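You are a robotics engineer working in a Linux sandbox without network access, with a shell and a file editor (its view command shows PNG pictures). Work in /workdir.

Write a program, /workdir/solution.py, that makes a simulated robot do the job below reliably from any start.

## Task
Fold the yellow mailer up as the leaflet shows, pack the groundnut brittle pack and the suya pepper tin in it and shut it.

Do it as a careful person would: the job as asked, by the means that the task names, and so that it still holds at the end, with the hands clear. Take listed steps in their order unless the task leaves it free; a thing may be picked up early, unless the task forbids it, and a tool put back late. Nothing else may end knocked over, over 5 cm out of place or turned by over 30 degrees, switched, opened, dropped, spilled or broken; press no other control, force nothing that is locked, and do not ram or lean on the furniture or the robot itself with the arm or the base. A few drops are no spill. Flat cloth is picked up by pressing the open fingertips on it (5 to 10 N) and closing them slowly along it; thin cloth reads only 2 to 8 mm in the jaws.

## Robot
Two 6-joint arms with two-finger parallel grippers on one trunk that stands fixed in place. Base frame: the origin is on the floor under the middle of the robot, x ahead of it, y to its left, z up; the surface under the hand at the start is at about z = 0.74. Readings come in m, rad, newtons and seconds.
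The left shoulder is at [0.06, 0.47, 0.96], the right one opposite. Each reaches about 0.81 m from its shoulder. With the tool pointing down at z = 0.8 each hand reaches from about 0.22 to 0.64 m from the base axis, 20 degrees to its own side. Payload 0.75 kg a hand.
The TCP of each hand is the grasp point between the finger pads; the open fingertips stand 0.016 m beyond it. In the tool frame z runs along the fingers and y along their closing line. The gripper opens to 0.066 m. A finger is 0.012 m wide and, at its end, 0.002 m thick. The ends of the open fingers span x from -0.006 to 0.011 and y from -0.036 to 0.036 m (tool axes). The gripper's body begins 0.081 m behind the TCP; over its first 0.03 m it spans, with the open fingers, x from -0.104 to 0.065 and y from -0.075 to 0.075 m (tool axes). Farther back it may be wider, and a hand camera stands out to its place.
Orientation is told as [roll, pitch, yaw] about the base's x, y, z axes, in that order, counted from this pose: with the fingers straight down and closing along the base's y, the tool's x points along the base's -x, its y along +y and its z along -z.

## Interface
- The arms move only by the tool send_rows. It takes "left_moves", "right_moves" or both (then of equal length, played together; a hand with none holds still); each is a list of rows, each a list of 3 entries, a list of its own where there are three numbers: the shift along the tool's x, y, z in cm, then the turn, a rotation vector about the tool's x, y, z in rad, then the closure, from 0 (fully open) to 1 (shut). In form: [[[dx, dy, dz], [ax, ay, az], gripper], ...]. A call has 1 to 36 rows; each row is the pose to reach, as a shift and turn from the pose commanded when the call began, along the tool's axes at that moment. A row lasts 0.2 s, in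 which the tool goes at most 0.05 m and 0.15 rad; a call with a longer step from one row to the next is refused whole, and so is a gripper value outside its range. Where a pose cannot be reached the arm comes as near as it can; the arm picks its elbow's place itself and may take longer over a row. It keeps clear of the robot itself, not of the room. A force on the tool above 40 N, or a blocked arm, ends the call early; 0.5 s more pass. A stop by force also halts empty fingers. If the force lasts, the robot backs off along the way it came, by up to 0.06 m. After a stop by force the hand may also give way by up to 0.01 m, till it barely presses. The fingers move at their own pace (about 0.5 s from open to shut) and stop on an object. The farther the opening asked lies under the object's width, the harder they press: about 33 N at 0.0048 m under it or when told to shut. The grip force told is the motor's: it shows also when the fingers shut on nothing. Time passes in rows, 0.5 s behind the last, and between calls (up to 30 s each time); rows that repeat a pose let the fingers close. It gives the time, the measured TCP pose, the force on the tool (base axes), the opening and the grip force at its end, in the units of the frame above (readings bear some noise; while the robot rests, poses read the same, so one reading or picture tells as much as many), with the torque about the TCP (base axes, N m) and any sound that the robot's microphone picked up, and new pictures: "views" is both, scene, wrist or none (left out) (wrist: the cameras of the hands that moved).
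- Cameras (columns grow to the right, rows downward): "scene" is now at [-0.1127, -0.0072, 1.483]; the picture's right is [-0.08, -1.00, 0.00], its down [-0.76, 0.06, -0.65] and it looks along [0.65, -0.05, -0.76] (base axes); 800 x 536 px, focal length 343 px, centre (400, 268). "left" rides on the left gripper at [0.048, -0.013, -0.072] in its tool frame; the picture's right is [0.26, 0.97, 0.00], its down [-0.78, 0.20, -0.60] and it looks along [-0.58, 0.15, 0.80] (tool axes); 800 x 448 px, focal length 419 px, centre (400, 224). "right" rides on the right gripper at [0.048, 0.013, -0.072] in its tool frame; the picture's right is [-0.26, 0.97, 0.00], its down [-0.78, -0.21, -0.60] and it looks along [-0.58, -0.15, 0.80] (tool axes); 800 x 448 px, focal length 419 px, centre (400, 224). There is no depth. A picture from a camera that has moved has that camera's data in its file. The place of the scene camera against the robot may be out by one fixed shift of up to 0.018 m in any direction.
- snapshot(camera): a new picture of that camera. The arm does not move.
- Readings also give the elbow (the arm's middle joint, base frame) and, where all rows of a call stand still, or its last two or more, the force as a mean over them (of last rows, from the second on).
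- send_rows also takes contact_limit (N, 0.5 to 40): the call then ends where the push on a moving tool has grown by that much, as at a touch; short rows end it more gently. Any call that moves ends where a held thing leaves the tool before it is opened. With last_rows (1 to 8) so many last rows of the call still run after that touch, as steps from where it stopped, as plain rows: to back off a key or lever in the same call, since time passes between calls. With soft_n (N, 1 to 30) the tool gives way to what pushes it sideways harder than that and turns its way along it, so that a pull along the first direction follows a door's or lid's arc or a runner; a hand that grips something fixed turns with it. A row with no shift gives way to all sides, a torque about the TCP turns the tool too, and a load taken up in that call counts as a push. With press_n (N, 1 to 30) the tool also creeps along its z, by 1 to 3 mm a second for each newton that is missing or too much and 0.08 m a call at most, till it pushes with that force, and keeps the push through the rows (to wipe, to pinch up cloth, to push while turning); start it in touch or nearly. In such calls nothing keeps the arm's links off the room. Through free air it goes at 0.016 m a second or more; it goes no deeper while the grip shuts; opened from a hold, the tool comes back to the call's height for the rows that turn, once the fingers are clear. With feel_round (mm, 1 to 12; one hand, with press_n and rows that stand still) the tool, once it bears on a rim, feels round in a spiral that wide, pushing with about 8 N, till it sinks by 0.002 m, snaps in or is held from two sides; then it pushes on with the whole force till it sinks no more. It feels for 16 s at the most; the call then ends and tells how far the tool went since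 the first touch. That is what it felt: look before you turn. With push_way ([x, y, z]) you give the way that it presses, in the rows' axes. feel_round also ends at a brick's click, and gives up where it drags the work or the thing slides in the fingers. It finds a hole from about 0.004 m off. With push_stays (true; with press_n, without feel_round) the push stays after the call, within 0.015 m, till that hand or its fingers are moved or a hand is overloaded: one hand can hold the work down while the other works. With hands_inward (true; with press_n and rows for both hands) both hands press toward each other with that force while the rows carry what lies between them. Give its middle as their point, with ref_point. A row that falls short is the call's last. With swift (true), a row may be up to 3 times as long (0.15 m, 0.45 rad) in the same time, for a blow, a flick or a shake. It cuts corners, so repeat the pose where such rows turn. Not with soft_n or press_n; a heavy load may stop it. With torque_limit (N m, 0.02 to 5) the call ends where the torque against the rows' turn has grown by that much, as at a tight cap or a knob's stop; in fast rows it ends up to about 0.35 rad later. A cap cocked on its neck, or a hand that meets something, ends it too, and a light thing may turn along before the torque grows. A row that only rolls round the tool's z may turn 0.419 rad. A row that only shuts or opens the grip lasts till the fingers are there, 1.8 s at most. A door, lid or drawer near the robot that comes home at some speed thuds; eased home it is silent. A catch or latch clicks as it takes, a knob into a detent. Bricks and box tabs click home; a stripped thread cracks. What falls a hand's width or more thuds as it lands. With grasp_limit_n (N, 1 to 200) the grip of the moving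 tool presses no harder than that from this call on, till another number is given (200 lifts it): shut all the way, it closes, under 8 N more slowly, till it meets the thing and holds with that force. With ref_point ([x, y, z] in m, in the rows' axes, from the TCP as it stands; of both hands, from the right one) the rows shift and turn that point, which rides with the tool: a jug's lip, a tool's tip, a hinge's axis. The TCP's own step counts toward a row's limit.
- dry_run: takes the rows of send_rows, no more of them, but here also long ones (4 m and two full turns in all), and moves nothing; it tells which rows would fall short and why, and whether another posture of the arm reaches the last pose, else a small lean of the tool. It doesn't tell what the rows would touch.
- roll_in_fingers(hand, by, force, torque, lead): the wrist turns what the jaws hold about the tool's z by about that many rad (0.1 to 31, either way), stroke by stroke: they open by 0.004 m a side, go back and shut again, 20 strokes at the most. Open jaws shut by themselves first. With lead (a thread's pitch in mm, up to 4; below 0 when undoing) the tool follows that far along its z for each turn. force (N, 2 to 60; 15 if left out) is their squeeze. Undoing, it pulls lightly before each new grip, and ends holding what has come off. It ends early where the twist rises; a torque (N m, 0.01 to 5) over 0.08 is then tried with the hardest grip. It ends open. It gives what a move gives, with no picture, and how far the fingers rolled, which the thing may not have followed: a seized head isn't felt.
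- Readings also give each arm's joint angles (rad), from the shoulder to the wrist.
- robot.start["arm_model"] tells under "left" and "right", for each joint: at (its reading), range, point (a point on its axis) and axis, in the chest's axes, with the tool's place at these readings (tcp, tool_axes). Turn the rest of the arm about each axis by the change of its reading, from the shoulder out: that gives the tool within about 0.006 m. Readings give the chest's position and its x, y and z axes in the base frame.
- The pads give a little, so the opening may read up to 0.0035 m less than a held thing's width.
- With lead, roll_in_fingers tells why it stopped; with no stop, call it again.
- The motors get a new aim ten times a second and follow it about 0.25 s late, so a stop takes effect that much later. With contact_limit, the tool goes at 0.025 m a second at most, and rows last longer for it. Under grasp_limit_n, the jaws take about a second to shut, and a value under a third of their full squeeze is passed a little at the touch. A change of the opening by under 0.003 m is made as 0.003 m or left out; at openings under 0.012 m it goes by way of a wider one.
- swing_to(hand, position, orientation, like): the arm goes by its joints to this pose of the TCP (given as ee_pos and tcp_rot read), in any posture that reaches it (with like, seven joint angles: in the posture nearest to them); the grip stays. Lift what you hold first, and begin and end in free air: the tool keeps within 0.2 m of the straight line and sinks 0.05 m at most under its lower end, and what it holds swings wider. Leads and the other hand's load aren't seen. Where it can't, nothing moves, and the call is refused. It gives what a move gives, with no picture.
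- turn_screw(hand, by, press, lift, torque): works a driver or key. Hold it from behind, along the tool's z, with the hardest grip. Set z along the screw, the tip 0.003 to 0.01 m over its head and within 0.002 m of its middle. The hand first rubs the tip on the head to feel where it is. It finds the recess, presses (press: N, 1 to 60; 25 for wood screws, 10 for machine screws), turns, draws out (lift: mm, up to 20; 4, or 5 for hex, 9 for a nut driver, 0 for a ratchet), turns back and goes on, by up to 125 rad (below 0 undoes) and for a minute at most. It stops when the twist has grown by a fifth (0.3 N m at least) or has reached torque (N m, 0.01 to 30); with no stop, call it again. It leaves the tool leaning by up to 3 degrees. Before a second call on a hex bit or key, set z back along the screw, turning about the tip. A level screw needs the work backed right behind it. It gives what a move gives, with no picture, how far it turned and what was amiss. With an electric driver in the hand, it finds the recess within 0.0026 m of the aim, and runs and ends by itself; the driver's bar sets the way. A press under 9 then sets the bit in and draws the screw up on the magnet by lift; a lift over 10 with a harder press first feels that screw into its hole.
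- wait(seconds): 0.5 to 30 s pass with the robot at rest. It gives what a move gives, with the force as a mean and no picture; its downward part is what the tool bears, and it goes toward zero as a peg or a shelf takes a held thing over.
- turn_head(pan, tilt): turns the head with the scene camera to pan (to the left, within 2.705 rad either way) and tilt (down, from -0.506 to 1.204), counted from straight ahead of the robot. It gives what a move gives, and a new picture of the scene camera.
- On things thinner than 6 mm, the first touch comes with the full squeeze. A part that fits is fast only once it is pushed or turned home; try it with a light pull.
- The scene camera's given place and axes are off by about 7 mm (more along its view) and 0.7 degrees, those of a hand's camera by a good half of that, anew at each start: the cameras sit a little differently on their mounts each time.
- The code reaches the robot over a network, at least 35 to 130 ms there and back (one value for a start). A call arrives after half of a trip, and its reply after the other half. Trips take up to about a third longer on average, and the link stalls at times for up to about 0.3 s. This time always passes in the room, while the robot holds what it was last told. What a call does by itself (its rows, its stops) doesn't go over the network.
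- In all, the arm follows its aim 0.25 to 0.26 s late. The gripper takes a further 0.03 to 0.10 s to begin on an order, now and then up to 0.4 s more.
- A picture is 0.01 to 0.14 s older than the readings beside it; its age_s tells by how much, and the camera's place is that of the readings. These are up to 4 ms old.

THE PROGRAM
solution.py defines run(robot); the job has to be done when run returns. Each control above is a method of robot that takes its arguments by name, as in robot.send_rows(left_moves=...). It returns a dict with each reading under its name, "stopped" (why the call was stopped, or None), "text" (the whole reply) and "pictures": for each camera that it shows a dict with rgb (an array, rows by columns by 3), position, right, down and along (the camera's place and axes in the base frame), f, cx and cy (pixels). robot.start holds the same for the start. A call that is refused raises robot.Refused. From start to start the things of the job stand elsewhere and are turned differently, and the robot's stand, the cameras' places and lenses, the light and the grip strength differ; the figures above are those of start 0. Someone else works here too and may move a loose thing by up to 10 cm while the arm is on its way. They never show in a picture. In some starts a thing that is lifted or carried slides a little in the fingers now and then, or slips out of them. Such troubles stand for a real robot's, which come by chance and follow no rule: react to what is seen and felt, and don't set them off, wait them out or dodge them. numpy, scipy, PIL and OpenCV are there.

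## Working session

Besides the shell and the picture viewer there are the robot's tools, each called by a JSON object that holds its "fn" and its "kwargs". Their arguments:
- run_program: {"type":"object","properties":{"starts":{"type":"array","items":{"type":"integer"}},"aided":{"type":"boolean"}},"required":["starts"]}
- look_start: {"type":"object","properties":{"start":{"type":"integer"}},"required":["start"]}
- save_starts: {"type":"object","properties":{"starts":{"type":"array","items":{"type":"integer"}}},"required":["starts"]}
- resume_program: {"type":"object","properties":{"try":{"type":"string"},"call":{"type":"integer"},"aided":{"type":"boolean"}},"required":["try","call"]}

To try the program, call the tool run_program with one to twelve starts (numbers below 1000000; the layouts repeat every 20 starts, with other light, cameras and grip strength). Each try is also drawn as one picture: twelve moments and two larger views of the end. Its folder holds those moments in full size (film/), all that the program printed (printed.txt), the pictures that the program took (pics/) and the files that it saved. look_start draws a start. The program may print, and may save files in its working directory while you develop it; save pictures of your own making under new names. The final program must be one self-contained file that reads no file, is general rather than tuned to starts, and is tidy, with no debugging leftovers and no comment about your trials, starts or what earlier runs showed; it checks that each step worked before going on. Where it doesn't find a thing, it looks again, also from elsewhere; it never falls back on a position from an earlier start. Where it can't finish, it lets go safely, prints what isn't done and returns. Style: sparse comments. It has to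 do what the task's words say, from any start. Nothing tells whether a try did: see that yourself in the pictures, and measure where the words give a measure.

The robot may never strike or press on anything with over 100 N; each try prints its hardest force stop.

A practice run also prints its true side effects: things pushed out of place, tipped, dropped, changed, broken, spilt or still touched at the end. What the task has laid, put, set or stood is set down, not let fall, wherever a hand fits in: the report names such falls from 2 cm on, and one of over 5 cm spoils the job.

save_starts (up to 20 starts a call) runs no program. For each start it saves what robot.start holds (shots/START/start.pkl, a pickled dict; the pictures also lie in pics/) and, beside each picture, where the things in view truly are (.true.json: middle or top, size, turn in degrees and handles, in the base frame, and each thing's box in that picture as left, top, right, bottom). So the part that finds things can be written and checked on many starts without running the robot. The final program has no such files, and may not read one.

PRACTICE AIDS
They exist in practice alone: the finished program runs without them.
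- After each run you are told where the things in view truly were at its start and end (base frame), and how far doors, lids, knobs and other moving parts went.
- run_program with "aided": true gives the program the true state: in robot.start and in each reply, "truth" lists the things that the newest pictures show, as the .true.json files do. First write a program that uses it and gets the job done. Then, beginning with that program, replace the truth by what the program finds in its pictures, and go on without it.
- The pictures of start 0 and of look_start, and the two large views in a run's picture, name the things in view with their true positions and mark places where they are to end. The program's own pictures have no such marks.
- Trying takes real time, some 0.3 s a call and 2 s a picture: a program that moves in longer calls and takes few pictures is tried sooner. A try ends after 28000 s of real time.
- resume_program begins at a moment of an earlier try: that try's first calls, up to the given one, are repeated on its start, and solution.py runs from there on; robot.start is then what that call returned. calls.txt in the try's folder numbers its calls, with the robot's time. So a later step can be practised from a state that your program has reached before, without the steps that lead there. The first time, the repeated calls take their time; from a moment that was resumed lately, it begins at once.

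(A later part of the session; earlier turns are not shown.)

View /workdir/ends105.png

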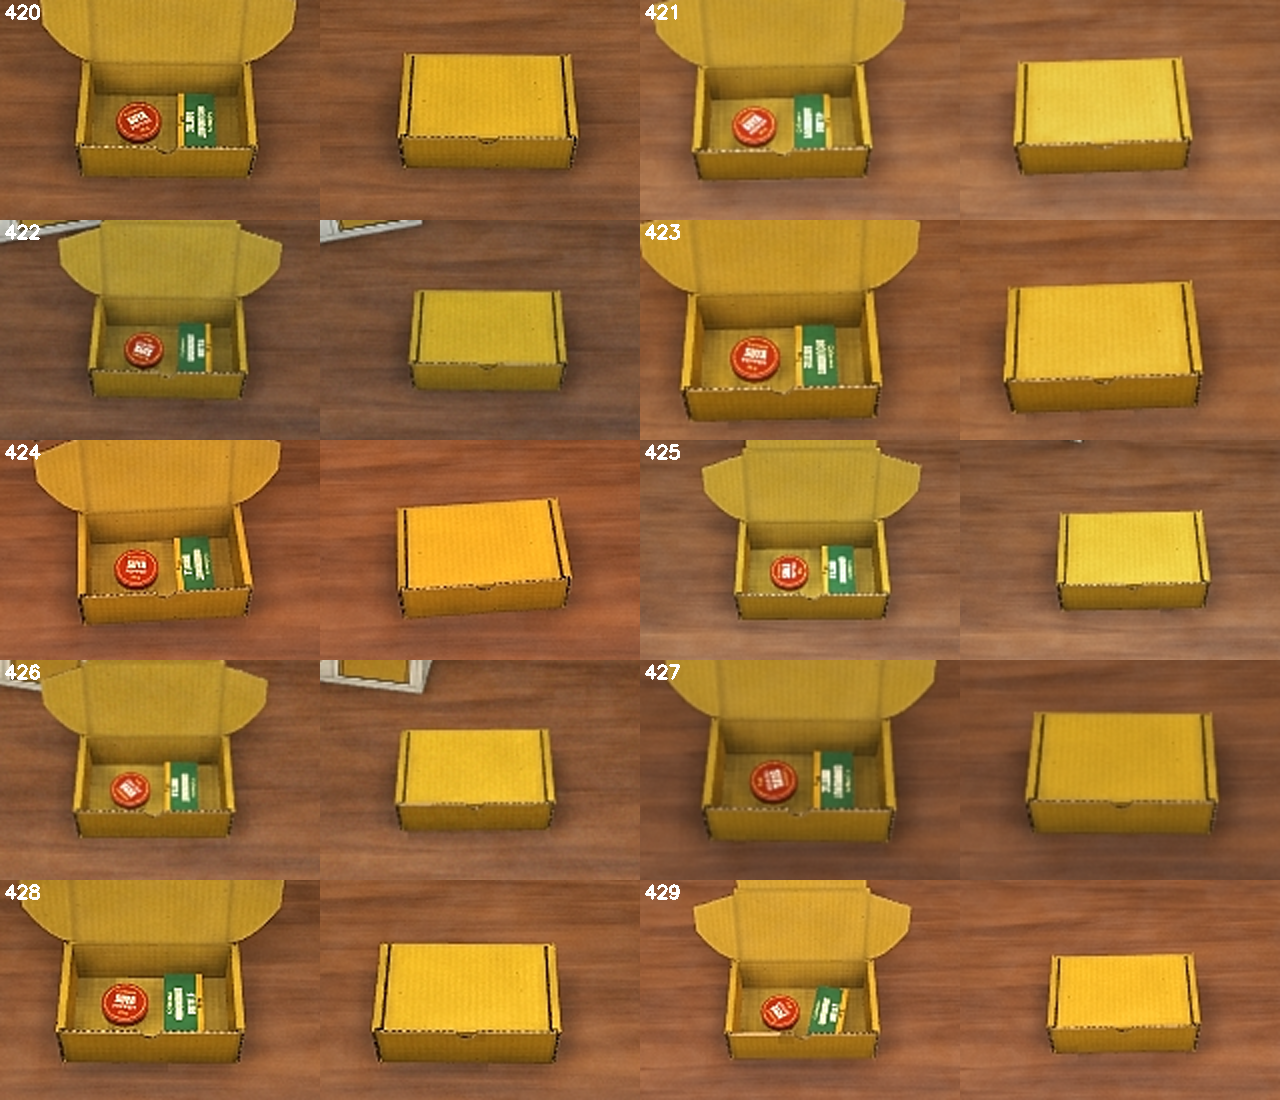

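{"fn": "run_program", "kwargs": {"starts": [430,431,432,433,434,435,436,437,438,439]}}

```text
start 430: the program ran to its end; ended at 504 s after 196 calls; force stops 0; side effects: none; picture: runs/106_start430/film.png
truly, at the start (base frame, m): yellow mailer middle [0.324, -0.113, 0.741], turned -106.0 degrees; groundnut brittle pack middle [0.439, -0.325, 0.749], turned 133.0 degrees; yellow mailer inside top [0.328, -0.114, 0.743], turned -106.0 degrees; suya pepper tin middle [0.427, 0.196, 0.749], turned -99.0 degrees; yellow mailer left inner wall middle [0.381, 0.081, 0.741], turned to 0.0 degrees (shut 90.0, open 0.0); yellow mailer left wall top middle [0.371, 0.047, 0.741], turned to 0.0 degrees (shut 90.0, open 0.0); yellow mailer left outer wall middle [0.361, 0.012, 0.741], turned to -0.0 degrees (shut 90.0, open 0.0); yellow mailer left front ear middle [0.271, 0.028, 0.741], turned to -0.0 degrees (shut 90.0, open 0.0); yellow mailer left back ear middle [0.445, -0.022, 0.741], turned to 0.0 degrees (shut 90.0, open 0.0); yellow mailer front wall middle [0.236, -0.088, 0.741], turned to 0.0 degrees (shut 90.0, open 0.0); yellow mailer right back ear middle [0.376, -0.255, 0.741], turned to 0.0 degrees (shut 90.0, open 0.0); yellow mailer right outer wall middle [0.287, -0.239, 0.741], turned to -0.0 degrees (shut 90.0, open 0.0); yellow mailer right wall top middle [0.277, -0.273, 0.741], turned to 0.0 degrees (shut 90.0, open 0.0); yellow mailer back wall middle [0.412, -0.139, 0.741], turned to -0.0 degrees (shut 90.0, open 0.0); yellow mailer left lid wing middle [0.53, -0.058, 0.741], turned to 0.0 degrees (shut 90.0, open 0.0); yellow mailer right inner wall middle [0.267, -0.307, 0.741], turned to 0.0 degrees (shut 90.0,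 open 0.0)
truly, at the end (base frame, m): yellow mailer middle [0.351, -0.007, 0.742], turned -92.0 degrees; groundnut brittle pack middle [0.393, -0.461, 0.749], turned 110.0 degrees; yellow mailer inside top [0.355, -0.007, 0.743], turned -92.0 degrees; suya pepper tin middle [0.397, 0.455, 0.749], turned -89.0 degrees; yellow mailer right inner wall middle [0.343, -0.209, 0.742], turned to 0.0 degrees (shut 90.0, open 0.0); yellow mailer left inner wall middle [0.358, 0.195, 0.742], turned to 0.1 degrees (shut 90.0, open 0.0); yellow mailer right wall top middle [0.345, -0.174, 0.742], turned to -0.1 degrees (shut 90.0, open 0.0); yellow mailer left wall top middle [0.357, 0.159, 0.742], turned to -0.1 degrees (shut 90.0, open 0.0); yellow mailer left front ear middle [0.288, 0.115, 0.772], turned to -16.0 degrees (shut 90.0, open 0.0); yellow mailer right outer wall middle [0.346, -0.138, 0.742], turned to 0.0 degrees (shut 90.0, open 0.0); yellow mailer left outer wall middle [0.356, 0.124, 0.742], turned to 0.2 degrees (shut 90.0, open 0.0); yellow mailer right front ear middle [0.313, -0.095, 0.774], turned to 102.3 degrees (shut 90.0, open 0.0); yellow mailer right back ear middle [0.437, -0.107, 0.768], turned to 85.7 degrees (shut 90.0, open 0.0); yellow mailer left back ear middle [0.445, 0.111, 0.742], turned to 0.4 degrees (shut 90.0, open 0.0); yellow mailer right lid wing middle [0.529, -0.125, 0.742], turned to 0.1 degrees (shut 90.0, open 0.0); yellow mailer left lid wing middle [0.537, 0.097, 0.742], turned to 0.3 degrees (shut 90.0, open 0.0)
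truly, parts that move: yellow mailer left inner wall turns from 90 (shut) to 0 (open) degrees: 0 at the start, 0 to 0.1 on the way, 0.1 at the end; yellow mailer left wall top turns from 90 (shut) to 0 (open) degrees: 0 at the start, -0.1 to 0 on the way, -0.1 at the end; yellow mailer left outer wall turns from 90 (shut) to 0 (open) degrees: -0 at the start, -0 to 0.6 on the way, 0.2 at the end; yellow mailer left front ear turns from 90 (shut) to 0 (open) degrees: -0 at the start, -33.4 to -0 on the way, -16 at the end; yellow mailer left back ear turns from 90 (shut) to 0 (open) degrees: 0 at the start, 0 to 0.5 on the way, 0.4 at the end; yellow mailer front wall turns from 90 (shut) to 0 (open) degrees: 0 at the start, 0 to 149.6 on the way, 87.7 at the end; yellow mailer right back ear turns from 90 (shut) to 0 (open) degrees: 0 at the start, 0 to 164.4 on the way, 85.7 at the end; yellow mailer right outer wall turns from 90 (shut) to 0 (open) degrees: -0 at the start, -0 to 0.2 on the way, 0 at the end
Could not fold the ears in: it did not work in 8 tries. Not done: fold the ears in; raise the back wall and roll one side in; roll the other side in; pack the goods; fold the lid's wings and flap and shut it.

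start 431: the program ran to its end; ended at 682 s after 242 calls; force stops 0; side effects: none; picture: runs/106_start431/film.png
truly, at the start (base frame, m): yellow mailer middle [0.318, 0.075, 0.741], turned -68.0 degrees; groundnut brittle pack middle [0.466, -0.151, 0.749], turned -117.0 degrees; yellow mailer inside top [0.322, 0.077, 0.743], turned -68.0 degrees; suya pepper tin middle [0.55, 0.363, 0.749], turned 61.0 degrees; yellow mailer left lid wing middle [0.445, 0.247, 0.741], turned to 0.0 degrees (shut 90.0, open 0.0); yellow mailer left back ear middle [0.356, 0.222, 0.741], turned to 0.0 degrees (shut 90.0, open 0.0); yellow mailer lid middle [0.486, 0.144, 0.741], turned to -0.0 degrees (shut 90.0, open 0.0); yellow mailer back wall middle [0.403, 0.11, 0.741], turned to -0.0 degrees (shut 90.0, open 0.0); yellow mailer tuck flap middle [0.566, 0.177, 0.741], turned to -0.0 degrees (shut 90.0, open 0.0); yellow mailer left outer wall middle [0.269, 0.196, 0.741], turned to -0.0 degrees (shut 90.0, open 0.0); yellow mailer left wall top middle [0.255, 0.229, 0.741], turned to 0.0 degrees (shut 90.0, open 0.0); yellow mailer left inner wall middle [0.242, 0.262, 0.741], turned to 0.0 degrees (shut 90.0, open 0.0); yellow mailer right lid wing middle [0.529, 0.042, 0.741], turned to 0.0 degrees (shut 90.0, open 0.0); yellow mailer right back ear middle [0.448, -0.003, 0.741], turned to 0.0 degrees (shut 90.0, open 0.0); yellow mailer front wall middle [0.234, 0.04, 0.741], turned to 0.0 degrees (shut 90.0, open 0.0); yellow mailer right outer wall middle [0.368, -0.046, 0.741], turned to -0.0 degrees (shut 90.0, open 0.0)
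truly, at the end (base frame, m): yellow mailer left wall top middle [0.368, 0.096, 0.807], turned to 82.7 degrees (shut 90.0, open 0.0); yellow mailer right wall top middle [0.37, -0.095, 0.807], turned to 81.7 degrees (shut 90.0, open 0.0); yellow mailer left outer wall middle [0.368, 0.099, 0.774], turned to 89.6 degrees (shut 90.0, open 0.0); yellow mailer right outer wall middle [0.37, -0.098, 0.774], turned to 89.6 degrees (shut 90.0, open 0.0); yellow mailer left lid wing middle [0.369, 0.088, 0.78], turned to 89.1 degrees (shut 90.0, open 0.0); yellow mailer right lid wing middle [0.371, -0.087, 0.78], turned to 89.1 degrees (shut 90.0, open 0.0); yellow mailer left inner wall middle [0.368, 0.092, 0.775], turned to 96.6 degrees (shut 90.0, open 0.0); yellow mailer right inner wall middle [0.37, -0.091, 0.776], turned to 97.7 degrees (shut 90.0, open 0.0); yellow mailer lid middle [0.369, 0.001, 0.804], turned to 91.5 degrees (shut 90.0, open 0.0); yellow mailer front wall middle [0.31, 0.0, 0.774], turned to 89.4 degrees (shut 90.0, open 0.0); yellow mailer tuck flap middle [0.313, 0.0, 0.773], turned to 88.1 degrees (shut 90.0, open 0.0); yellow mailer back wall middle [0.427, 0.001, 0.774], turned to 90.8 degrees (shut 90.0, open 0.0)
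truly, parts that move: yellow mailer left lid wing turns from 90 (shut) to 0 (open) degrees: 0 at the start, -3.5 to 92.4 on the way, 89.1 at the end; yellow mailer left back ear turns from 90 (shut) to 0 (open) degrees: 0 at the start, 0 to 162.6 on the way, 89.5 at the end; yellow mailer lid turns from 90 (shut) to 0 (open) degrees: -0 at the start, -34.9 to 91.5 on the way, 91.5 at the end; yellow mailer back wall turns from 90 (shut) to 0 (open) degrees: -0 at the start, -0.1 to 92.3 on the way, 90.8 at the end; yellow mailer tuck flap turns from 90 (shut) to 0 (open) degrees: -0 at the start, -3.9 to 121.9 on the way, 88.1 at the end; yellow mailer left outer wall turns from 90 (shut) to 0 (open) degrees: -0 at the start, -0 to 90.4 on the way, 89.6 at the end; yellow mailer left wall top turns from 90 (shut) to 0 (open) degrees: 0 at the start, -0.1 to 98.3 on the way, 82.7 at the end; yellow mailer left inner wall turns from 90 (shut) to 0 (open) degrees: 0 at the start, 0 to 105.7 on the way, 96.6 at the end
The mailer is folded, packed and shut.

start 432: the program ran to its end; ended at 664 s after 237 calls; force stops 0; side effects: none; picture: runs/106_start432/film.png
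truly, at the start (base frame, m): yellow mailer middle [0.306, 0.016, 0.741], turned -81.0 degrees; groundnut brittle pack middle [0.485, -0.273, 0.749], turned -5.0 degrees; yellow mailer inside top [0.309, 0.016, 0.743], turned -81.0 degrees; suya pepper tin middle [0.513, 0.244, 0.749], turned 33.0 degrees; yellow mailer left back ear middle [0.375, 0.15, 0.741], turned to 0.0 degrees (shut 90.0, open 0.0); yellow mailer left lid wing middle [0.467, 0.155, 0.741], turned to 0.0 degrees (shut 90.0, open 0.0); yellow mailer left wall top middle [0.278, 0.18, 0.741], turned to 0.0 degrees (shut 90.0, open 0.0); yellow mailer left inner wall middle [0.273, 0.215, 0.741], turned to 0.0 degrees (shut 90.0, open 0.0); yellow mailer left outer wall middle [0.284, 0.145, 0.741], turned to -0.0 degrees (shut 90.0, open 0.0); yellow mailer back wall middle [0.396, 0.031, 0.741], turned to -0.0 degrees (shut 90.0, open 0.0); yellow mailer lid middle [0.485, 0.045, 0.741], turned to -0.0 degrees (shut 90.0, open 0.0); yellow mailer right front ear middle [0.236, -0.119, 0.741], turned to -0.0 degrees (shut 90.0, open 0.0); yellow mailer right outer wall middle [0.327, -0.114, 0.741], turned to -0.0 degrees (shut 90.0, open 0.0); yellow mailer right wall top middle [0.333, -0.149, 0.741], turned to 0.0 degrees (shut 90.0, open 0.0); yellow mailer tuck flap middle [0.57, 0.059, 0.741], turned to -0.0 degrees (shut 90.0, open 0.0); yellow mailer left front ear middle [0.197, 0.121, 0.741], turned to -0.0 degrees (shut 90.0, open 0.0)
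truly, at the end (base frame, m): yellow mailer left wall top middle [0.373, 0.086, 0.807], turned to 83.9 degrees (shut 90.0, open 0.0); yellow mailer right wall top middle [0.374, -0.104, 0.807], turned to 80.6 degrees (shut 90.0, open 0.0); yellow mailer left outer wall middle [0.373, 0.089, 0.774], turned to 89.6 degrees (shut 90.0, open 0.0); yellow mailer right outer wall middle [0.374, -0.108, 0.774], turned to 89.6 degrees (shut 90.0, open 0.0); yellow mailer left lid wing middle [0.374, 0.078, 0.78], turned to 89.1 degrees (shut 90.0, open 0.0); yellow mailer right lid wing middle [0.375, -0.096, 0.78], turned to 89.1 degrees (shut 90.0, open 0.0); yellow mailer right inner wall middle [0.374, -0.1, 0.776], turned to 98.7 degrees (shut 90.0, open 0.0); yellow mailer left inner wall middle [0.373, 0.082, 0.775], turned to 95.4 degrees (shut 90.0, open 0.0); yellow mailer lid middle [0.374, -0.009, 0.804], turned to 91.3 degrees (shut 90.0, open 0.0); yellow mailer front wall middle [0.314, -0.009, 0.774], turned to 89.3 degrees (shut 90.0, open 0.0); yellow mailer tuck flap middle [0.317, -0.009, 0.773], turned to 88.3 degrees (shut 90.0, open 0.0); yellow mailer back wall middle [0.432, -0.009, 0.774], turned to 91.0 degrees (shut 90.0, open 0.0)
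truly, parts that move: yellow mailer left back ear turns from 90 (shut) to 0 (open) degrees: 0 at the start, 0 to 166.5 on the way, 89.5 at the end; yellow mailer left lid wing turns from 90 (shut) to 0 (open) degrees: 0 at the start, -3.6 to 91 on the way, 89.1 at the end; yellow mailer left wall top turns from 90 (shut) to 0 (open) degrees: 0 at the start, 0 to 98.4 on the way, 83.9 at the end; yellow mailer left inner wall turns from 90 (shut) to 0 (open) degrees: 0 at the start, 0 to 105.2 on the way, 95.4 at the end; yellow mailer left outer wall turns from 90 (shut) to 0 (open) degrees: -0 at the start, -0 to 90.4 on the way, 89.6 at the end; yellow mailer back wall turns from 90 (shut) to 0 (open) degrees: -0 at the start, -0 to 92.3 on the way, 91 at the end; yellow mailer lid turns from 90 (shut) to 0 (open) degrees: -0 at the start, -33.7 to 91.3 on the way, 91.3 at the end; yellow mailer right front ear turns from 90 (shut) to 0 (open) degrees: -0 at the start, -29.7 to 170.7 on the way, 89.5 at the end
The mailer is folded, packed and shut.

start 433: the program ran to its end; ended at 713 s after 261 calls; force stops 0; side effects: none; picture: runs/106_start433/film.png
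truly, at the start (base frame, m): yellow mailer middle [0.322, -0.103, 0.741], turned -76.0 degrees; groundnut brittle pack middle [0.568, -0.33, 0.749], turned -158.0 degrees; yellow mailer inside top [0.326, -0.102, 0.743], turned -76.0 degrees; suya pepper tin middle [0.473, 0.302, 0.749], turned 154.0 degrees; yellow mailer left back ear middle [0.381, 0.036, 0.741], turned to 0.0 degrees (shut 90.0, open 0.0); yellow mailer left wall top middle [0.282, 0.059, 0.741], turned to 0.0 degrees (shut 90.0, open 0.0); yellow mailer left inner wall middle [0.274, 0.093, 0.741], turned to 0.0 degrees (shut 90.0, open 0.0); yellow mailer left outer wall middle [0.291, 0.024, 0.741], turned to -0.0 degrees (shut 90.0, open 0.0); yellow mailer left lid wing middle [0.472, 0.048, 0.741], turned to 0.0 degrees (shut 90.0, open 0.0); yellow mailer left front ear middle [0.206, -0.007, 0.741], turned to -0.0 degrees (shut 90.0, open 0.0); yellow mailer back wall middle [0.411, -0.081, 0.741], turned to -0.0 degrees (shut 90.0, open 0.0); yellow mailer lid middle [0.498, -0.06, 0.741], turned to -0.0 degrees (shut 90.0, open 0.0); yellow mailer front wall middle [0.234, -0.125, 0.741], turned to 0.0 degrees (shut 90.0, open 0.0); yellow mailer tuck flap middle [0.582, -0.039, 0.741], turned to -0.0 degrees (shut 90.0, open 0.0); yellow mailer right back ear middle [0.439, -0.199, 0.741], turned to 0.0 degrees (shut 90.0, open 0.0); yellow mailer right lid wing middle [0.525, -0.168, 0.741], turned to 0.0 degrees (shut 90.0, open 0.0)
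truly, at the end (base frame, m): yellow mailer left wall top middle [0.381, 0.092, 0.807], turned to 83.8 degrees (shut 90.0, open 0.0); yellow mailer right wall top middle [0.381, -0.099, 0.807], turned to 80.4 degrees (shut 90.0, open 0.0); yellow mailer left outer wall middle [0.381, 0.095, 0.774], turned to 89.6 degrees (shut 90.0, open 0.0); yellow mailer right outer wall middle [0.381, -0.102, 0.774], turned to 89.6 degrees (shut 90.0, open 0.0); yellow mailer left lid wing middle [0.382, 0.084, 0.78], turned to 89.1 degrees (shut 90.0, open 0.0); yellow mailer right lid wing middle [0.382, -0.091, 0.78], turned to 89.1 degrees (shut 90.0, open 0.0); yellow mailer right inner wall middle [0.381, -0.095, 0.776], turned to 98.8 degrees (shut 90.0, open 0.0); yellow mailer left inner wall middle [0.381, 0.088, 0.775], turned to 95.6 degrees (shut 90.0, open 0.0); yellow mailer lid middle [0.382, -0.004, 0.804], turned to 91.5 degrees (shut 90.0, open 0.0); yellow mailer front wall middle [0.322, -0.003, 0.774], turned to 89.4 degrees (shut 90.0, open 0.0); yellow mailer tuck flap middle [0.325, -0.003, 0.773], turned to 88.1 degrees (shut 90.0, open 0.0); yellow mailer back wall middle [0.44, -0.004, 0.774], turned to 90.8 degrees (shut 90.0, open 0.0); leaflet middle [0.749, 0.297, 0.873], turned -80.0 degrees
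truly, parts that move: yellow mailer left back ear turns from 90 (shut) to 0 (open) degrees: 0 at the start, 0 to 172 on the way, 89.5 at the end; yellow mailer left wall top turns from 90 (shut) to 0 (open) degrees: 0 at the start, 0 to 98.2 on the way, 83.8 at the end; yellow mailer left inner wall turns from 90 (shut) to 0 (open) degrees: 0 at the start, 0 to 104.7 on the way, 95.6 at the end; yellow mailer left outer wall turns from 90 (shut) to 0 (open) degrees: -0 at the start, -0 to 90.4 on the way, 89.6 at the end; yellow mailer left lid wing turns from 90 (shut) to 0 (open) degrees: 0 at the start, -3.6 to 91 on the way, 89.1 at the end; yellow mailer left front ear turns from 90 (shut) to 0 (open) degrees: -0 at the start, -22 to 170.1 on the way, 89.5 at the end; yellow mailer back wall turns from 90 (shut) to 0 (open) degrees: -0 at the start, -0 to 92.3 on the way, 90.8 at the end; yellow mailer lid turns from 90 (shut) to 0 (open) degrees: -0 at the start, -34.3 to 91.5 on the way, 91.5 at the end
The mailer is folded, packed and shut.

start 434: the program ran to its end; ended at 723 s after 268 calls; force stops 0; side effects: none; picture: runs/106_start434/film.png
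truly, at the start (base frame, m): yellow mailer middle [0.362, -0.155, 0.741], turned -100.0 degrees; groundnut brittle pack middle [0.516, -0.397, 0.749], turned 80.0 degrees; yellow mailer inside top [0.366, -0.156, 0.743], turned -100.0 degrees; suya pepper tin middle [0.353, 0.177, 0.749], turned 125.0 degrees; yellow mailer left inner wall middle [0.397, 0.044, 0.741], turned to 0.0 degrees (shut 90.0, open 0.0); yellow mailer left wall top middle [0.391, 0.009, 0.741], turned to 0.0 degrees (shut 90.0, open 0.0); yellow mailer left outer wall middle [0.385, -0.026, 0.741], turned to -0.0 degrees (shut 90.0, open 0.0); yellow mailer left front ear middle [0.294, -0.02, 0.741], turned to -0.0 degrees (shut 90.0, open 0.0); yellow mailer right inner wall middle [0.327, -0.354, 0.741], turned to 0.0 degrees (shut 90.0, open 0.0); yellow mailer right wall top middle [0.334, -0.32, 0.741], turned to 0.0 degrees (shut 90.0, open 0.0); yellow mailer left back ear middle [0.472, -0.051, 0.741], turned to 0.0 degrees (shut 90.0, open 0.0); yellow mailer right back ear middle [0.43, -0.29, 0.741], turned to 0.0 degrees (shut 90.0, open 0.0); yellow mailer right outer wall middle [0.34, -0.284, 0.741], turned to -0.0 degrees (shut 90.0, open 0.0); yellow mailer right lid wing middle [0.522, -0.296, 0.741], turned to 0.0 degrees (shut 90.0, open 0.0); yellow mailer front wall middle [0.272, -0.14, 0.741], turned to 0.0 degrees (shut 90.0, open 0.0); yellow mailer right front ear middle [0.253, -0.259, 0.741], turned to -0.0 degrees (shut 90.0, open 0.0)
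truly, at the end (base frame, m): yellow mailer right wall top middle [0.371, -0.101, 0.807], turned to 80.6 degrees (shut 90.0, open 0.0); yellow mailer left wall top middle [0.369, 0.09, 0.807], turned to 82.1 degrees (shut 90.0, open 0.0); yellow mailer left outer wall middle [0.369, 0.093, 0.774], turned to 89.6 degrees (shut 90.0, open 0.0); yellow mailer right outer wall middle [0.371, -0.104, 0.774], turned to 89.6 degrees (shut 90.0, open 0.0); yellow mailer right lid wing middle [0.372, -0.093, 0.78], turned to 89.1 degrees (shut 90.0, open 0.0); yellow mailer left lid wing middle [0.37, 0.082, 0.78], turned to 89.1 degrees (shut 90.0, open 0.0); yellow mailer right inner wall middle [0.371, -0.097, 0.776], turned to 98.7 degrees (shut 90.0, open 0.0); yellow mailer left inner wall middle [0.369, 0.086, 0.775], turned to 97.2 degrees (shut 90.0, open 0.0); yellow mailer lid middle [0.371, -0.005, 0.804], turned to 91.5 degrees (shut 90.0, open 0.0); yellow mailer front wall middle [0.311, -0.006, 0.774], turned to 89.4 degrees (shut 90.0, open 0.0); yellow mailer tuck flap middle [0.314, -0.006, 0.773], turned to 88.1 degrees (shut 90.0, open 0.0); yellow mailer back wall middle [0.429, -0.005, 0.774], turned to 90.8 degrees (shut 90.0, open 0.0); leaflet middle [0.671, 0.312, 0.873], turned -95.0 degrees
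truly, parts that move: yellow mailer left inner wall turns from 90 (shut) to 0 (open) degrees: 0 at the start, 0 to 109 on the way, 97.2 at the end; yellow mailer left wall top turns from 90 (shut) to 0 (open) degrees: 0 at the start, -0.1 to 98.3 on the way, 82.1 at the end; yellow mailer left outer wall turns from 90 (shut) to 0 (open) degrees: -0 at the start, -0 to 90.4 on the way, 89.6 at the end; yellow mailer left front ear turns from 90 (shut) to 0 (open) degrees: -0 at the start, -39 to 170.4 on the way, 89.5 at the end; yellow mailer right inner wall turns from 90 (shut) to 0 (open) degrees: 0 at the start, 0 to 108 on the way, 98.7 at the end; yellow mailer right wall top turns from 90 (shut) to 0 (open) degrees: 0 at the start, -0.1 to 98.4 on the way, 80.6 at the end; yellow mailer left back ear turns from 90 (shut) to 0 (open) degrees: 0 at the start, 0 to 171.9 on the way, 89.5 at the end; yellow mailer right back ear turns from 90 (shut) to 0 (open) degrees: 0 at the start, 0 to 169.7 on the way, 89.5 at the end
The mailer is folded, packed and shut.

start 435: the program ran to its end; ended at 687 s after 248 calls; force stops 0; side effects: none; picture: runs/106_start435/film.png
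truly, at the start (base frame, m): yellow mailer middle [0.342, -0.041, 0.741], turned -114.0 degrees; groundnut brittle pack middle [0.462, -0.335, 0.749], turned -27.0 degrees; yellow mailer inside top [0.346, -0.043, 0.743], turned -114.0 degrees; suya pepper tin middle [0.566, 0.099, 0.749], turned -145.0 degrees; yellow mailer right back ear middle [0.375, -0.189, 0.741], turned to 0.0 degrees (shut 90.0, open 0.0); yellow mailer right outer wall middle [0.289, -0.16, 0.741], turned to -0.0 degrees (shut 90.0, open 0.0); yellow mailer right wall top middle [0.274, -0.193, 0.741], turned to 0.0 degrees (shut 90.0, open 0.0); yellow mailer right lid wing middle [0.463, -0.217, 0.741], turned to 0.0 degrees (shut 90.0, open 0.0); yellow mailer right inner wall middle [0.259, -0.225, 0.741], turned to 0.0 degrees (shut 90.0, open 0.0); yellow mailer back wall middle [0.426, -0.079, 0.741], turned to -0.0 degrees (shut 90.0, open 0.0); yellow mailer front wall middle [0.259, -0.004, 0.741], turned to 0.0 degrees (shut 90.0, open 0.0); yellow mailer left front ear middle [0.31, 0.107, 0.741], turned to -0.0 degrees (shut 90.0, open 0.0); yellow mailer lid middle [0.508, -0.116, 0.741], turned to -0.0 degrees (shut 90.0, open 0.0); yellow mailer right front ear middle [0.21, -0.114, 0.741], turned to -0.0 degrees (shut 90.0, open 0.0); yellow mailer left outer wall middle [0.396, 0.078, 0.741], turned to -0.0 degrees (shut 90.0, open 0.0); yellow mailer left wall top middle [0.411, 0.111, 0.741], turned to 0.0 degrees (shut 90.0, open 0.0)
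truly, at the end (base frame, m): yellow mailer left wall top middle [0.366, 0.094, 0.807], turned to 80.7 degrees (shut 90.0, open 0.0); yellow mailer right wall top middle [0.371, -0.096, 0.807], turned to 80.7 degrees (shut 90.0, open 0.0); yellow mailer left outer wall middle [0.366, 0.097, 0.774], turned to 89.6 degrees (shut 90.0, open 0.0); yellow mailer left lid wing middle [0.367, 0.086, 0.78], turned to 89.1 degrees (shut 90.0, open 0.0); yellow mailer left inner wall middle [0.366, 0.09, 0.776], turned to 98.6 degrees (shut 90.0, open 0.0); yellow mailer right outer wall middle [0.371, -0.1, 0.774], turned to 89.6 degrees (shut 90.0, open 0.0); yellow mailer right lid wing middle [0.372, -0.089, 0.78], turned to 89.1 degrees (shut 90.0, open 0.0); yellow mailer right inner wall middle [0.371, -0.093, 0.776], turned to 98.6 degrees (shut 90.0, open 0.0); yellow mailer lid middle [0.369, -0.001, 0.804], turned to 91.5 degrees (shut 90.0, open 0.0); yellow mailer front wall middle [0.309, -0.003, 0.774], turned to 89.4 degrees (shut 90.0, open 0.0); yellow mailer tuck flap middle [0.313, -0.003, 0.773], turned to 88.1 degrees (shut 90.0, open 0.0); yellow mailer back wall middle [0.427, 0.0, 0.774], turned to 90.8 degrees (shut 90.0, open 0.0)
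truly, parts that move: yellow mailer right back ear turns from 90 (shut) to 0 (open) degrees: 0 at the start, 0 to 170.9 on the way, 89.5 at the end; yellow mailer right outer wall turns from 90 (shut) to 0 (open) degrees: -0 at the start, -0 to 90.4 on the way, 89.6 at the end; yellow mailer right wall top turns from 90 (shut) to 0 (open) degrees: 0 at the start, 0 to 98 on the way, 80.7 at the end; yellow mailer right lid wing turns from 90 (shut) to 0 (open) degrees: 0 at the start, -1.1 to 91 on the way, 89.1 at the end; yellow mailer right inner wall turns from 90 (shut) to 0 (open) degrees: 0 at the start, 0 to 110.2 on the way, 98.6 at the end; yellow mailer back wall turns from 90 (shut) to 0 (open) degrees: -0 at the start, -0 to 91.9 on the way, 90.8 at the end; yellow mailer front wall turns from 90 (shut) to 0 (open) degrees: 0 at the start, 0 to 146 on the way, 89.4 at the end; yellow mailer left front ear turns from 90 (shut) to 0 (open) degrees: -0 at the start, -22.6 to 169.9 on the way, 89.5 at the end
The mailer is folded, packed and shut.

start 436: the program ran to its end; ended at 673 s after 244 calls; force stops 0; side effects: none; picture: runs/106_start436/film.png
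truly, at the start (base frame, m): yellow mailer middle [0.309, 0.01, 0.741], turned -66.0 degrees; groundnut brittle pack middle [0.477, -0.31, 0.749], turned 0.0 degrees; yellow mailer inside top [0.312, 0.012, 0.743], turned -66.0 degrees; suya pepper tin middle [0.512, 0.336, 0.749], turned 81.0 degrees; yellow mailer right outer wall middle [0.362, -0.11, 0.741], turned to -0.0 degrees (shut 90.0, open 0.0); yellow mailer right wall top middle [0.377, -0.142, 0.741], turned to 0.0 degrees (shut 90.0, open 0.0); yellow mailer right front ear middle [0.276, -0.138, 0.741], turned to -0.0 degrees (shut 90.0, open 0.0); yellow mailer right inner wall middle [0.391, -0.174, 0.741], turned to 0.0 degrees (shut 90.0, open 0.0); yellow mailer right back ear middle [0.441, -0.064, 0.741], turned to 0.0 degrees (shut 90.0, open 0.0); yellow mailer front wall middle [0.225, -0.028, 0.741], turned to 0.0 degrees (shut 90.0, open 0.0); yellow mailer left back ear middle [0.341, 0.157, 0.741], turned to 0.0 degrees (shut 90.0, open 0.0); yellow mailer back wall middle [0.392, 0.047, 0.741], turned to -0.0 degrees (shut 90.0, open 0.0); yellow mailer left outer wall middle [0.255, 0.129, 0.741], turned to -0.0 degrees (shut 90.0, open 0.0); yellow mailer left wall top middle [0.24, 0.162, 0.741], turned to 0.0 degrees (shut 90.0, open 0.0); yellow mailer left inner wall middle [0.226, 0.194, 0.741], turned to 0.0 degrees (shut 90.0, open 0.0); yellow mailer left lid wing middle [0.429, 0.186, 0.741], turned to 0.0 degrees (shut 90.0, open 0.0)
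truly, at the end (base frame, m): yellow mailer right wall top middle [0.371, -0.095, 0.807], turned to 80.8 degrees (shut 90.0, open 0.0); yellow mailer left wall top middle [0.368, 0.096, 0.807], turned to 82.6 degrees (shut 90.0, open 0.0); yellow mailer right outer wall middle [0.371, -0.098, 0.774], turned to 89.6 degrees (shut 90.0, open 0.0); yellow mailer right lid wing middle [0.372, -0.087, 0.78], turned to 89.1 degrees (shut 90.0, open 0.0); yellow mailer left outer wall middle [0.368, 0.099, 0.774], turned to 89.6 degrees (shut 90.0, open 0.0); yellow mailer right inner wall middle [0.371, -0.091, 0.776], turned to 98.5 degrees (shut 90.0, open 0.0); yellow mailer left lid wing middle [0.369, 0.088, 0.78], turned to 89.1 degrees (shut 90.0, open 0.0); yellow mailer left inner wall middle [0.368, 0.092, 0.775], turned to 96.8 degrees (shut 90.0, open 0.0); yellow mailer lid middle [0.37, 0.001, 0.804], turned to 91.5 degrees (shut 90.0, open 0.0); yellow mailer front wall middle [0.31, 0.0, 0.774], turned to 89.4 degrees (shut 90.0, open 0.0); yellow mailer tuck flap middle [0.313, 0.0, 0.773], turned to 88.1 degrees (shut 90.0, open 0.0); yellow mailer back wall middle [0.428, 0.002, 0.774], turned to 90.8 degrees (shut 90.0, open 0.0); leaflet middle [0.736, 0.336, 0.873], turned -92.0 degrees
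truly, parts that move: yellow mailer right outer wall turns from 90 (shut) to 0 (open) degrees: -0 at the start, -0.1 to 90.4 on the way, 89.6 at the end; yellow mailer right wall top turns from 90 (shut) to 0 (open) degrees: 0 at the start, 0 to 98.6 on the way, 80.8 at the end; yellow mailer right front ear turns from 90 (shut) to 0 (open) degrees: -0 at the start, -21.9 to 171.2 on the way, 89.5 at the end; yellow mailer right inner wall turns from 90 (shut) to 0 (open) degrees: 0 at the start, 0 to 107.4 on the way, 98.5 at the end; yellow mailer right back ear turns from 90 (shut) to 0 (open) degrees: 0 at the start, 0 to 168.9 on the way, 89.5 at the end; yellow mailer front wall turns from 90 (shut) to 0 (open) degrees: 0 at the start, 0 to 145.7 on the way, 89.4 at the end; yellow mailer left back ear turns from 90 (shut) to 0 (open) degrees: 0 at the start, 0 to 166.4 on the way, 89.5 at the end; yellow mailer back wall turns from 90 (shut) to 0 (open) degrees: -0 at the start, -0.1 to 92.3 on the way, 90.8 at the end
The mailer is folded, packed and shut.

start 437: the program ran to its end; ended at 682 s after 248 calls; force stops 0; side effects: none; picture: runs/106_start437/film.png
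truly, at the start (base frame, m): yellow mailer middle [0.357, -0.089, 0.741], turned -101.0 degrees; groundnut brittle pack middle [0.55, -0.298, 0.749], turned -146.0 degrees; yellow mailer inside top [0.361, -0.09, 0.743], turned -101.0 degrees; suya pepper tin middle [0.383, 0.213, 0.749], turned -62.0 degrees; yellow mailer left front ear middle [0.292, 0.047, 0.741], turned to -0.0 degrees (shut 90.0, open 0.0); yellow mailer right wall top middle [0.325, -0.253, 0.741], turned to 0.0 degrees (shut 90.0, open 0.0); yellow mailer right outer wall middle [0.332, -0.218, 0.741], turned to -0.0 degrees (shut 90.0, open 0.0); yellow mailer right inner wall middle [0.318, -0.287, 0.741], turned to 0.0 degrees (shut 90.0, open 0.0); yellow mailer left outer wall middle [0.383, 0.039, 0.741], turned to -0.0 degrees (shut 90.0, open 0.0); yellow mailer right back ear middle [0.422, -0.226, 0.741], turned to 0.0 degrees (shut 90.0, open 0.0); yellow mailer left wall top middle [0.39, 0.075, 0.741], turned to 0.0 degrees (shut 90.0, open 0.0); yellow mailer right front ear middle [0.245, -0.191, 0.741], turned to -0.0 degrees (shut 90.0, open 0.0); yellow mailer left inner wall middle [0.397, 0.109, 0.741], turned to 0.0 degrees (shut 90.0, open 0.0); yellow mailer front wall middle [0.268, -0.071, 0.741], turned to 0.0 degrees (shut 90.0, open 0.0); yellow mailer back wall middle [0.447, -0.107, 0.741], turned to -0.0 degrees (shut 90.0, open 0.0); yellow mailer right lid wing middle [0.514, -0.233, 0.741], turned to 0.0 degrees (shut 90.0, open 0.0)
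truly, at the end (base frame, m): yellow mailer right wall top middle [0.376, -0.1, 0.807], turned to 80.8 degrees (shut 90.0, open 0.0); yellow mailer left wall top middle [0.373, 0.09, 0.807], turned to 82.9 degrees (shut 90.0, open 0.0); yellow mailer right outer wall middle [0.376, -0.103, 0.774], turned to 89.6 degrees (shut 90.0, open 0.0); yellow mailer left outer wall middle [0.373, 0.094, 0.774], turned to 89.6 degrees (shut 90.0, open 0.0); yellow mailer right lid wing middle [0.377, -0.092, 0.78], turned to 89.1 degrees (shut 90.0, open 0.0); yellow mailer left lid wing middle [0.374, 0.082, 0.78], turned to 89.1 degrees (shut 90.0, open 0.0); yellow mailer right inner wall middle [0.376, -0.096, 0.776], turned to 98.5 degrees (shut 90.0, open 0.0); yellow mailer left inner wall middle [0.373, 0.086, 0.775], turned to 96.4 degrees (shut 90.0, open 0.0); yellow mailer lid middle [0.375, -0.005, 0.804], turned to 91.5 degrees (shut 90.0, open 0.0); yellow mailer front wall middle [0.315, -0.006, 0.774], turned to 89.4 degrees (shut 90.0, open 0.0); yellow mailer tuck flap middle [0.319, -0.006, 0.773], turned to 88.1 degrees (shut 90.0, open 0.0); yellow mailer back wall middle [0.433, -0.004, 0.774], turned to 90.8 degrees (shut 90.0, open 0.0)
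truly, parts that move: yellow mailer left front ear turns from 90 (shut) to 0 (open) degrees: -0 at the start, -20.8 to 169.7 on the way, 89.5 at the end; yellow mailer right wall top turns from 90 (shut) to 0 (open) degrees: 0 at the start, -0.1 to 99.2 on the way, 80.8 at the end; yellow mailer right outer wall turns from 90 (shut) to 0 (open) degrees: -0 at the start, -0.2 to 90.4 on the way, 89.6 at the end; yellow mailer right inner wall turns from 90 (shut) to 0 (open) degrees: 0 at the start, 0 to 109.1 on the way, 98.5 at the end; yellow mailer left outer wall turns from 90 (shut) to 0 (open) degrees: -0 at the start, -0 to 90.4 on the way, 89.6 at the end; yellow mailer right back ear turns from 90 (shut) to 0 (open) degrees: 0 at the start, 0 to 165.8 on the way, 89.5 at the end; yellow mailer left wall top turns from 90 (shut) to 0 (open) degrees: 0 at the start, -0.1 to 98.3 on the way, 82.9 at the end; yellow mailer right front ear turns from 90 (shut) to 0 (open) degrees: -0 at the start, -21.1 to 169.6 on the way, 89.5 at the end
The mailer is folded, packed and shut.

start 438: the program ran to its end; ended at 685 s after 252 calls; force stops 0; side effects: none; picture: runs/106_start438/film.png
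truly, at the start (base frame, m): yellow mailer middle [0.35, -0.036, 0.741], turned -120.0 degrees; groundnut brittle pack middle [0.513, -0.316, 0.749], turned -85.0 degrees; yellow mailer inside top [0.353, -0.038, 0.743], turned -120.0 degrees; suya pepper tin middle [0.486, 0.234, 0.749], turned -63.0 degrees; yellow mailer left front ear middle [0.331, 0.114, 0.741], turned to -0.0 degrees (shut 90.0, open 0.0); yellow mailer right back ear middle [0.368, -0.186, 0.741], turned to 0.0 degrees (shut 90.0, open 0.0); yellow mailer left outer wall middle [0.414, 0.078, 0.741], turned to -0.0 degrees (shut 90.0, open 0.0); yellow mailer left wall top middle [0.432, 0.109, 0.741], turned to 0.0 degrees (shut 90.0, open 0.0); yellow mailer right wall top middle [0.267, -0.181, 0.741], turned to 0.0 degrees (shut 90.0, open 0.0); yellow mailer left inner wall middle [0.449, 0.14, 0.741], turned to 0.0 degrees (shut 90.0, open 0.0); yellow mailer right lid wing middle [0.453, -0.223, 0.741], turned to 0.0 degrees (shut 90.0, open 0.0); yellow mailer right inner wall middle [0.25, -0.212, 0.741], turned to 0.0 degrees (shut 90.0, open 0.0); yellow mailer right outer wall middle [0.285, -0.15, 0.741], turned to -0.0 degrees (shut 90.0, open 0.0); yellow mailer front wall middle [0.27, 0.009, 0.741], turned to 0.0 degrees (shut 90.0, open 0.0); yellow mailer back wall middle [0.43, -0.081, 0.741], turned to -0.0 degrees (shut 90.0, open 0.0); yellow mailer left back ear middle [0.488, 0.025, 0.741], turned to 0.0 degrees (shut 90.0, open 0.0)
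truly, at the end (base frame, m): yellow mailer left wall top middle [0.382, 0.097, 0.807], turned to 80.9 degrees (shut 90.0, open 0.0); yellow mailer right wall top middle [0.383, -0.093, 0.807], turned to 83.5 degrees (shut 90.0, open 0.0); yellow mailer left outer wall middle [0.382, 0.101, 0.774], turned to 89.6 degrees (shut 90.0, open 0.0); yellow mailer right outer wall middle [0.383, -0.096, 0.774], turned to 89.6 degrees (shut 90.0, open 0.0); yellow mailer left lid wing middle [0.383, 0.09, 0.78], turned to 89.1 degrees (shut 90.0, open 0.0); yellow mailer left inner wall middle [0.382, 0.094, 0.776], turned to 98.4 degrees (shut 90.0, open 0.0); yellow mailer right lid wing middle [0.384, -0.085, 0.78], turned to 89.1 degrees (shut 90.0, open 0.0); yellow mailer right inner wall middle [0.383, -0.089, 0.775], turned to 95.8 degrees (shut 90.0, open 0.0); yellow mailer lid middle [0.383, 0.002, 0.804], turned to 91.4 degrees (shut 90.0, open 0.0); yellow mailer front wall middle [0.323, 0.002, 0.774], turned to 89.4 degrees (shut 90.0, open 0.0); yellow mailer tuck flap middle [0.326, 0.002, 0.773], turned to 88.2 degrees (shut 90.0, open 0.0); yellow mailer back wall middle [0.441, 0.003, 0.774], turned to 90.9 degrees (shut 90.0, open 0.0)
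truly, parts that move: yellow mailer left front ear turns from 90 (shut) to 0 (open) degrees: -0 at the start, -18.7 to 170.9 on the way, 89.5 at the end; yellow mailer right back ear turns from 90 (shut) to 0 (open) degrees: 0 at the start, 0 to 163.5 on the way, 89.5 at the end; yellow mailer left outer wall turns from 90 (shut) to 0 (open) degrees: -0 at the start, -0.1 to 90.4 on the way, 89.6 at the end; yellow mailer left wall top turns from 90 (shut) to 0 (open) degrees: 0 at the start, -0.1 to 98.5 on the way, 80.9 at the end; yellow mailer right wall top turns from 90 (shut) to 0 (open) degrees: 0 at the start, -0.1 to 99.4 on the way, 83.5 at the end; yellow mailer left inner wall turns from 90 (shut) to 0 (open) degrees: 0 at the start, 0 to 109.3 on the way, 98.4 at the end; yellow mailer right lid wing turns from 90 (shut) to 0 (open) degrees: 0 at the start, -3.7 to 90.6 on the way, 89.1 at the end; yellow mailer right inner wall turns from 90 (shut) to 0 (open) degrees: 0 at the start, 0 to 105.4 on the way, 95.8 at the end
The mailer is folded, packed and shut.

start 439: the program ran to its end; ended at 766 s after 273 calls; force stops 1, the hardest at 40 N; side effects: none; picture: runs/106_start439/film.png
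truly, at the start (base frame, m): yellow mailer middle [0.349, -0.115, 0.741], turned -93.0 degrees; groundnut brittle pack middle [0.602, -0.315, 0.749], turned 176.0 degrees; yellow mailer inside top [0.353, -0.115, 0.743], turned -93.0 degrees; suya pepper tin middle [0.492, 0.174, 0.749], turned -12.0 degrees; yellow mailer right inner wall middle [0.34, -0.317, 0.741], turned to 0.0 degrees (shut 90.0, open 0.0); yellow mailer right wall top middle [0.342, -0.282, 0.741], turned to 0.0 degrees (shut 90.0, open 0.0); yellow mailer right back ear middle [0.434, -0.24, 0.741], turned to 0.0 degrees (shut 90.0, open 0.0); yellow mailer right outer wall middle [0.343, -0.246, 0.741], turned to -0.0 degrees (shut 90.0, open 0.0); yellow mailer right lid wing middle [0.526, -0.234, 0.741], turned to 0.0 degrees (shut 90.0, open 0.0); yellow mailer right front ear middle [0.254, -0.232, 0.741], turned to -0.0 degrees (shut 90.0, open 0.0); yellow mailer back wall middle [0.441, -0.119, 0.741], turned to -0.0 degrees (shut 90.0, open 0.0); yellow mailer left front ear middle [0.265, 0.01, 0.741], turned to -0.0 degrees (shut 90.0, open 0.0); yellow mailer left outer wall middle [0.355, 0.016, 0.741], turned to -0.0 degrees (shut 90.0, open 0.0); yellow mailer left wall top middle [0.357, 0.052, 0.741], turned to 0.0 degrees (shut 90.0, open 0.0); yellow mailer left inner wall middle [0.358, 0.087, 0.741], turned to 0.0 degrees (shut 90.0, open 0.0); yellow mailer lid middle [0.53, -0.123, 0.741], turned to -0.0 degrees (shut 90.0, open 0.0)
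truly, at the end (base frame, m): yellow mailer left wall top middle [0.364, 0.098, 0.807], turned to 80.9 degrees (shut 90.0, open 0.0); yellow mailer right wall top middle [0.367, -0.092, 0.807], turned to 83.6 degrees (shut 90.0, open 0.0); yellow mailer left outer wall middle [0.364, 0.101, 0.774], turned to 89.6 degrees (shut 90.0, open 0.0); yellow mailer right outer wall middle [0.367, -0.096, 0.774], turned to 89.6 degrees (shut 90.0, open 0.0); yellow mailer left lid wing middle [0.365, 0.09, 0.78], turned to 89.1 degrees (shut 90.0, open 0.0); yellow mailer left inner wall middle [0.364, 0.094, 0.776], turned to 98.4 degrees (shut 90.0, open 0.0); yellow mailer right lid wing middle [0.368, -0.084, 0.78], turned to 89.1 degrees (shut 90.0, open 0.0); yellow mailer right inner wall middle [0.367, -0.088, 0.775], turned to 95.8 degrees (shut 90.0, open 0.0); yellow mailer lid middle [0.366, 0.003, 0.804], turned to 91.3 degrees (shut 90.0, open 0.0); yellow mailer front wall middle [0.306, 0.002, 0.774], turned to 89.4 degrees (shut 90.0, open 0.0); yellow mailer tuck flap middle [0.309, 0.002, 0.773], turned to 88.3 degrees (shut 90.0, open 0.0); yellow mailer back wall middle [0.424, 0.004, 0.774], turned to 91.0 degrees (shut 90.0, open 0.0); leaflet middle [0.776, 0.239, 0.873], turned -81.0 degrees
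truly, parts that move: yellow mailer right inner wall turns from 90 (shut) to 0 (open) degrees: 0 at the start, 0 to 107.7 on the way, 95.8 at the end; yellow mailer right wall top turns from 90 (shut) to 0 (open) degrees: 0 at the start, -0.1 to 99.1 on the way, 83.6 at the end; yellow mailer right back ear turns from 90 (shut) to 0 (open) degrees: 0 at the start, 0 to 165.3 on the way, 89.5 at the end; yellow mailer right outer wall turns from 90 (shut) to 0 (open) degrees: -0 at the start, -0 to 90.4 on the way, 89.6 at the end; yellow mailer right lid wing turns from 90 (shut) to 0 (open) degrees: 0 at the start, -3.6 to 91.7 on the way, 89.1 at the end; yellow mailer right front ear turns from 90 (shut) to 0 (open) degrees: -0 at the start, -40.7 to 170.4 on the way, 89.5 at the end; yellow mailer back wall turns from 90 (shut) to 0 (open) degrees: -0 at the start, -0 to 92.3 on the way, 91 at the end; yellow mailer left front ear turns from 90 (shut) to 0 (open) degrees: -0 at the start, -40.8 to 170.1 on the way, 89.5 at the end
The mailer is folded, packed and shut.
```

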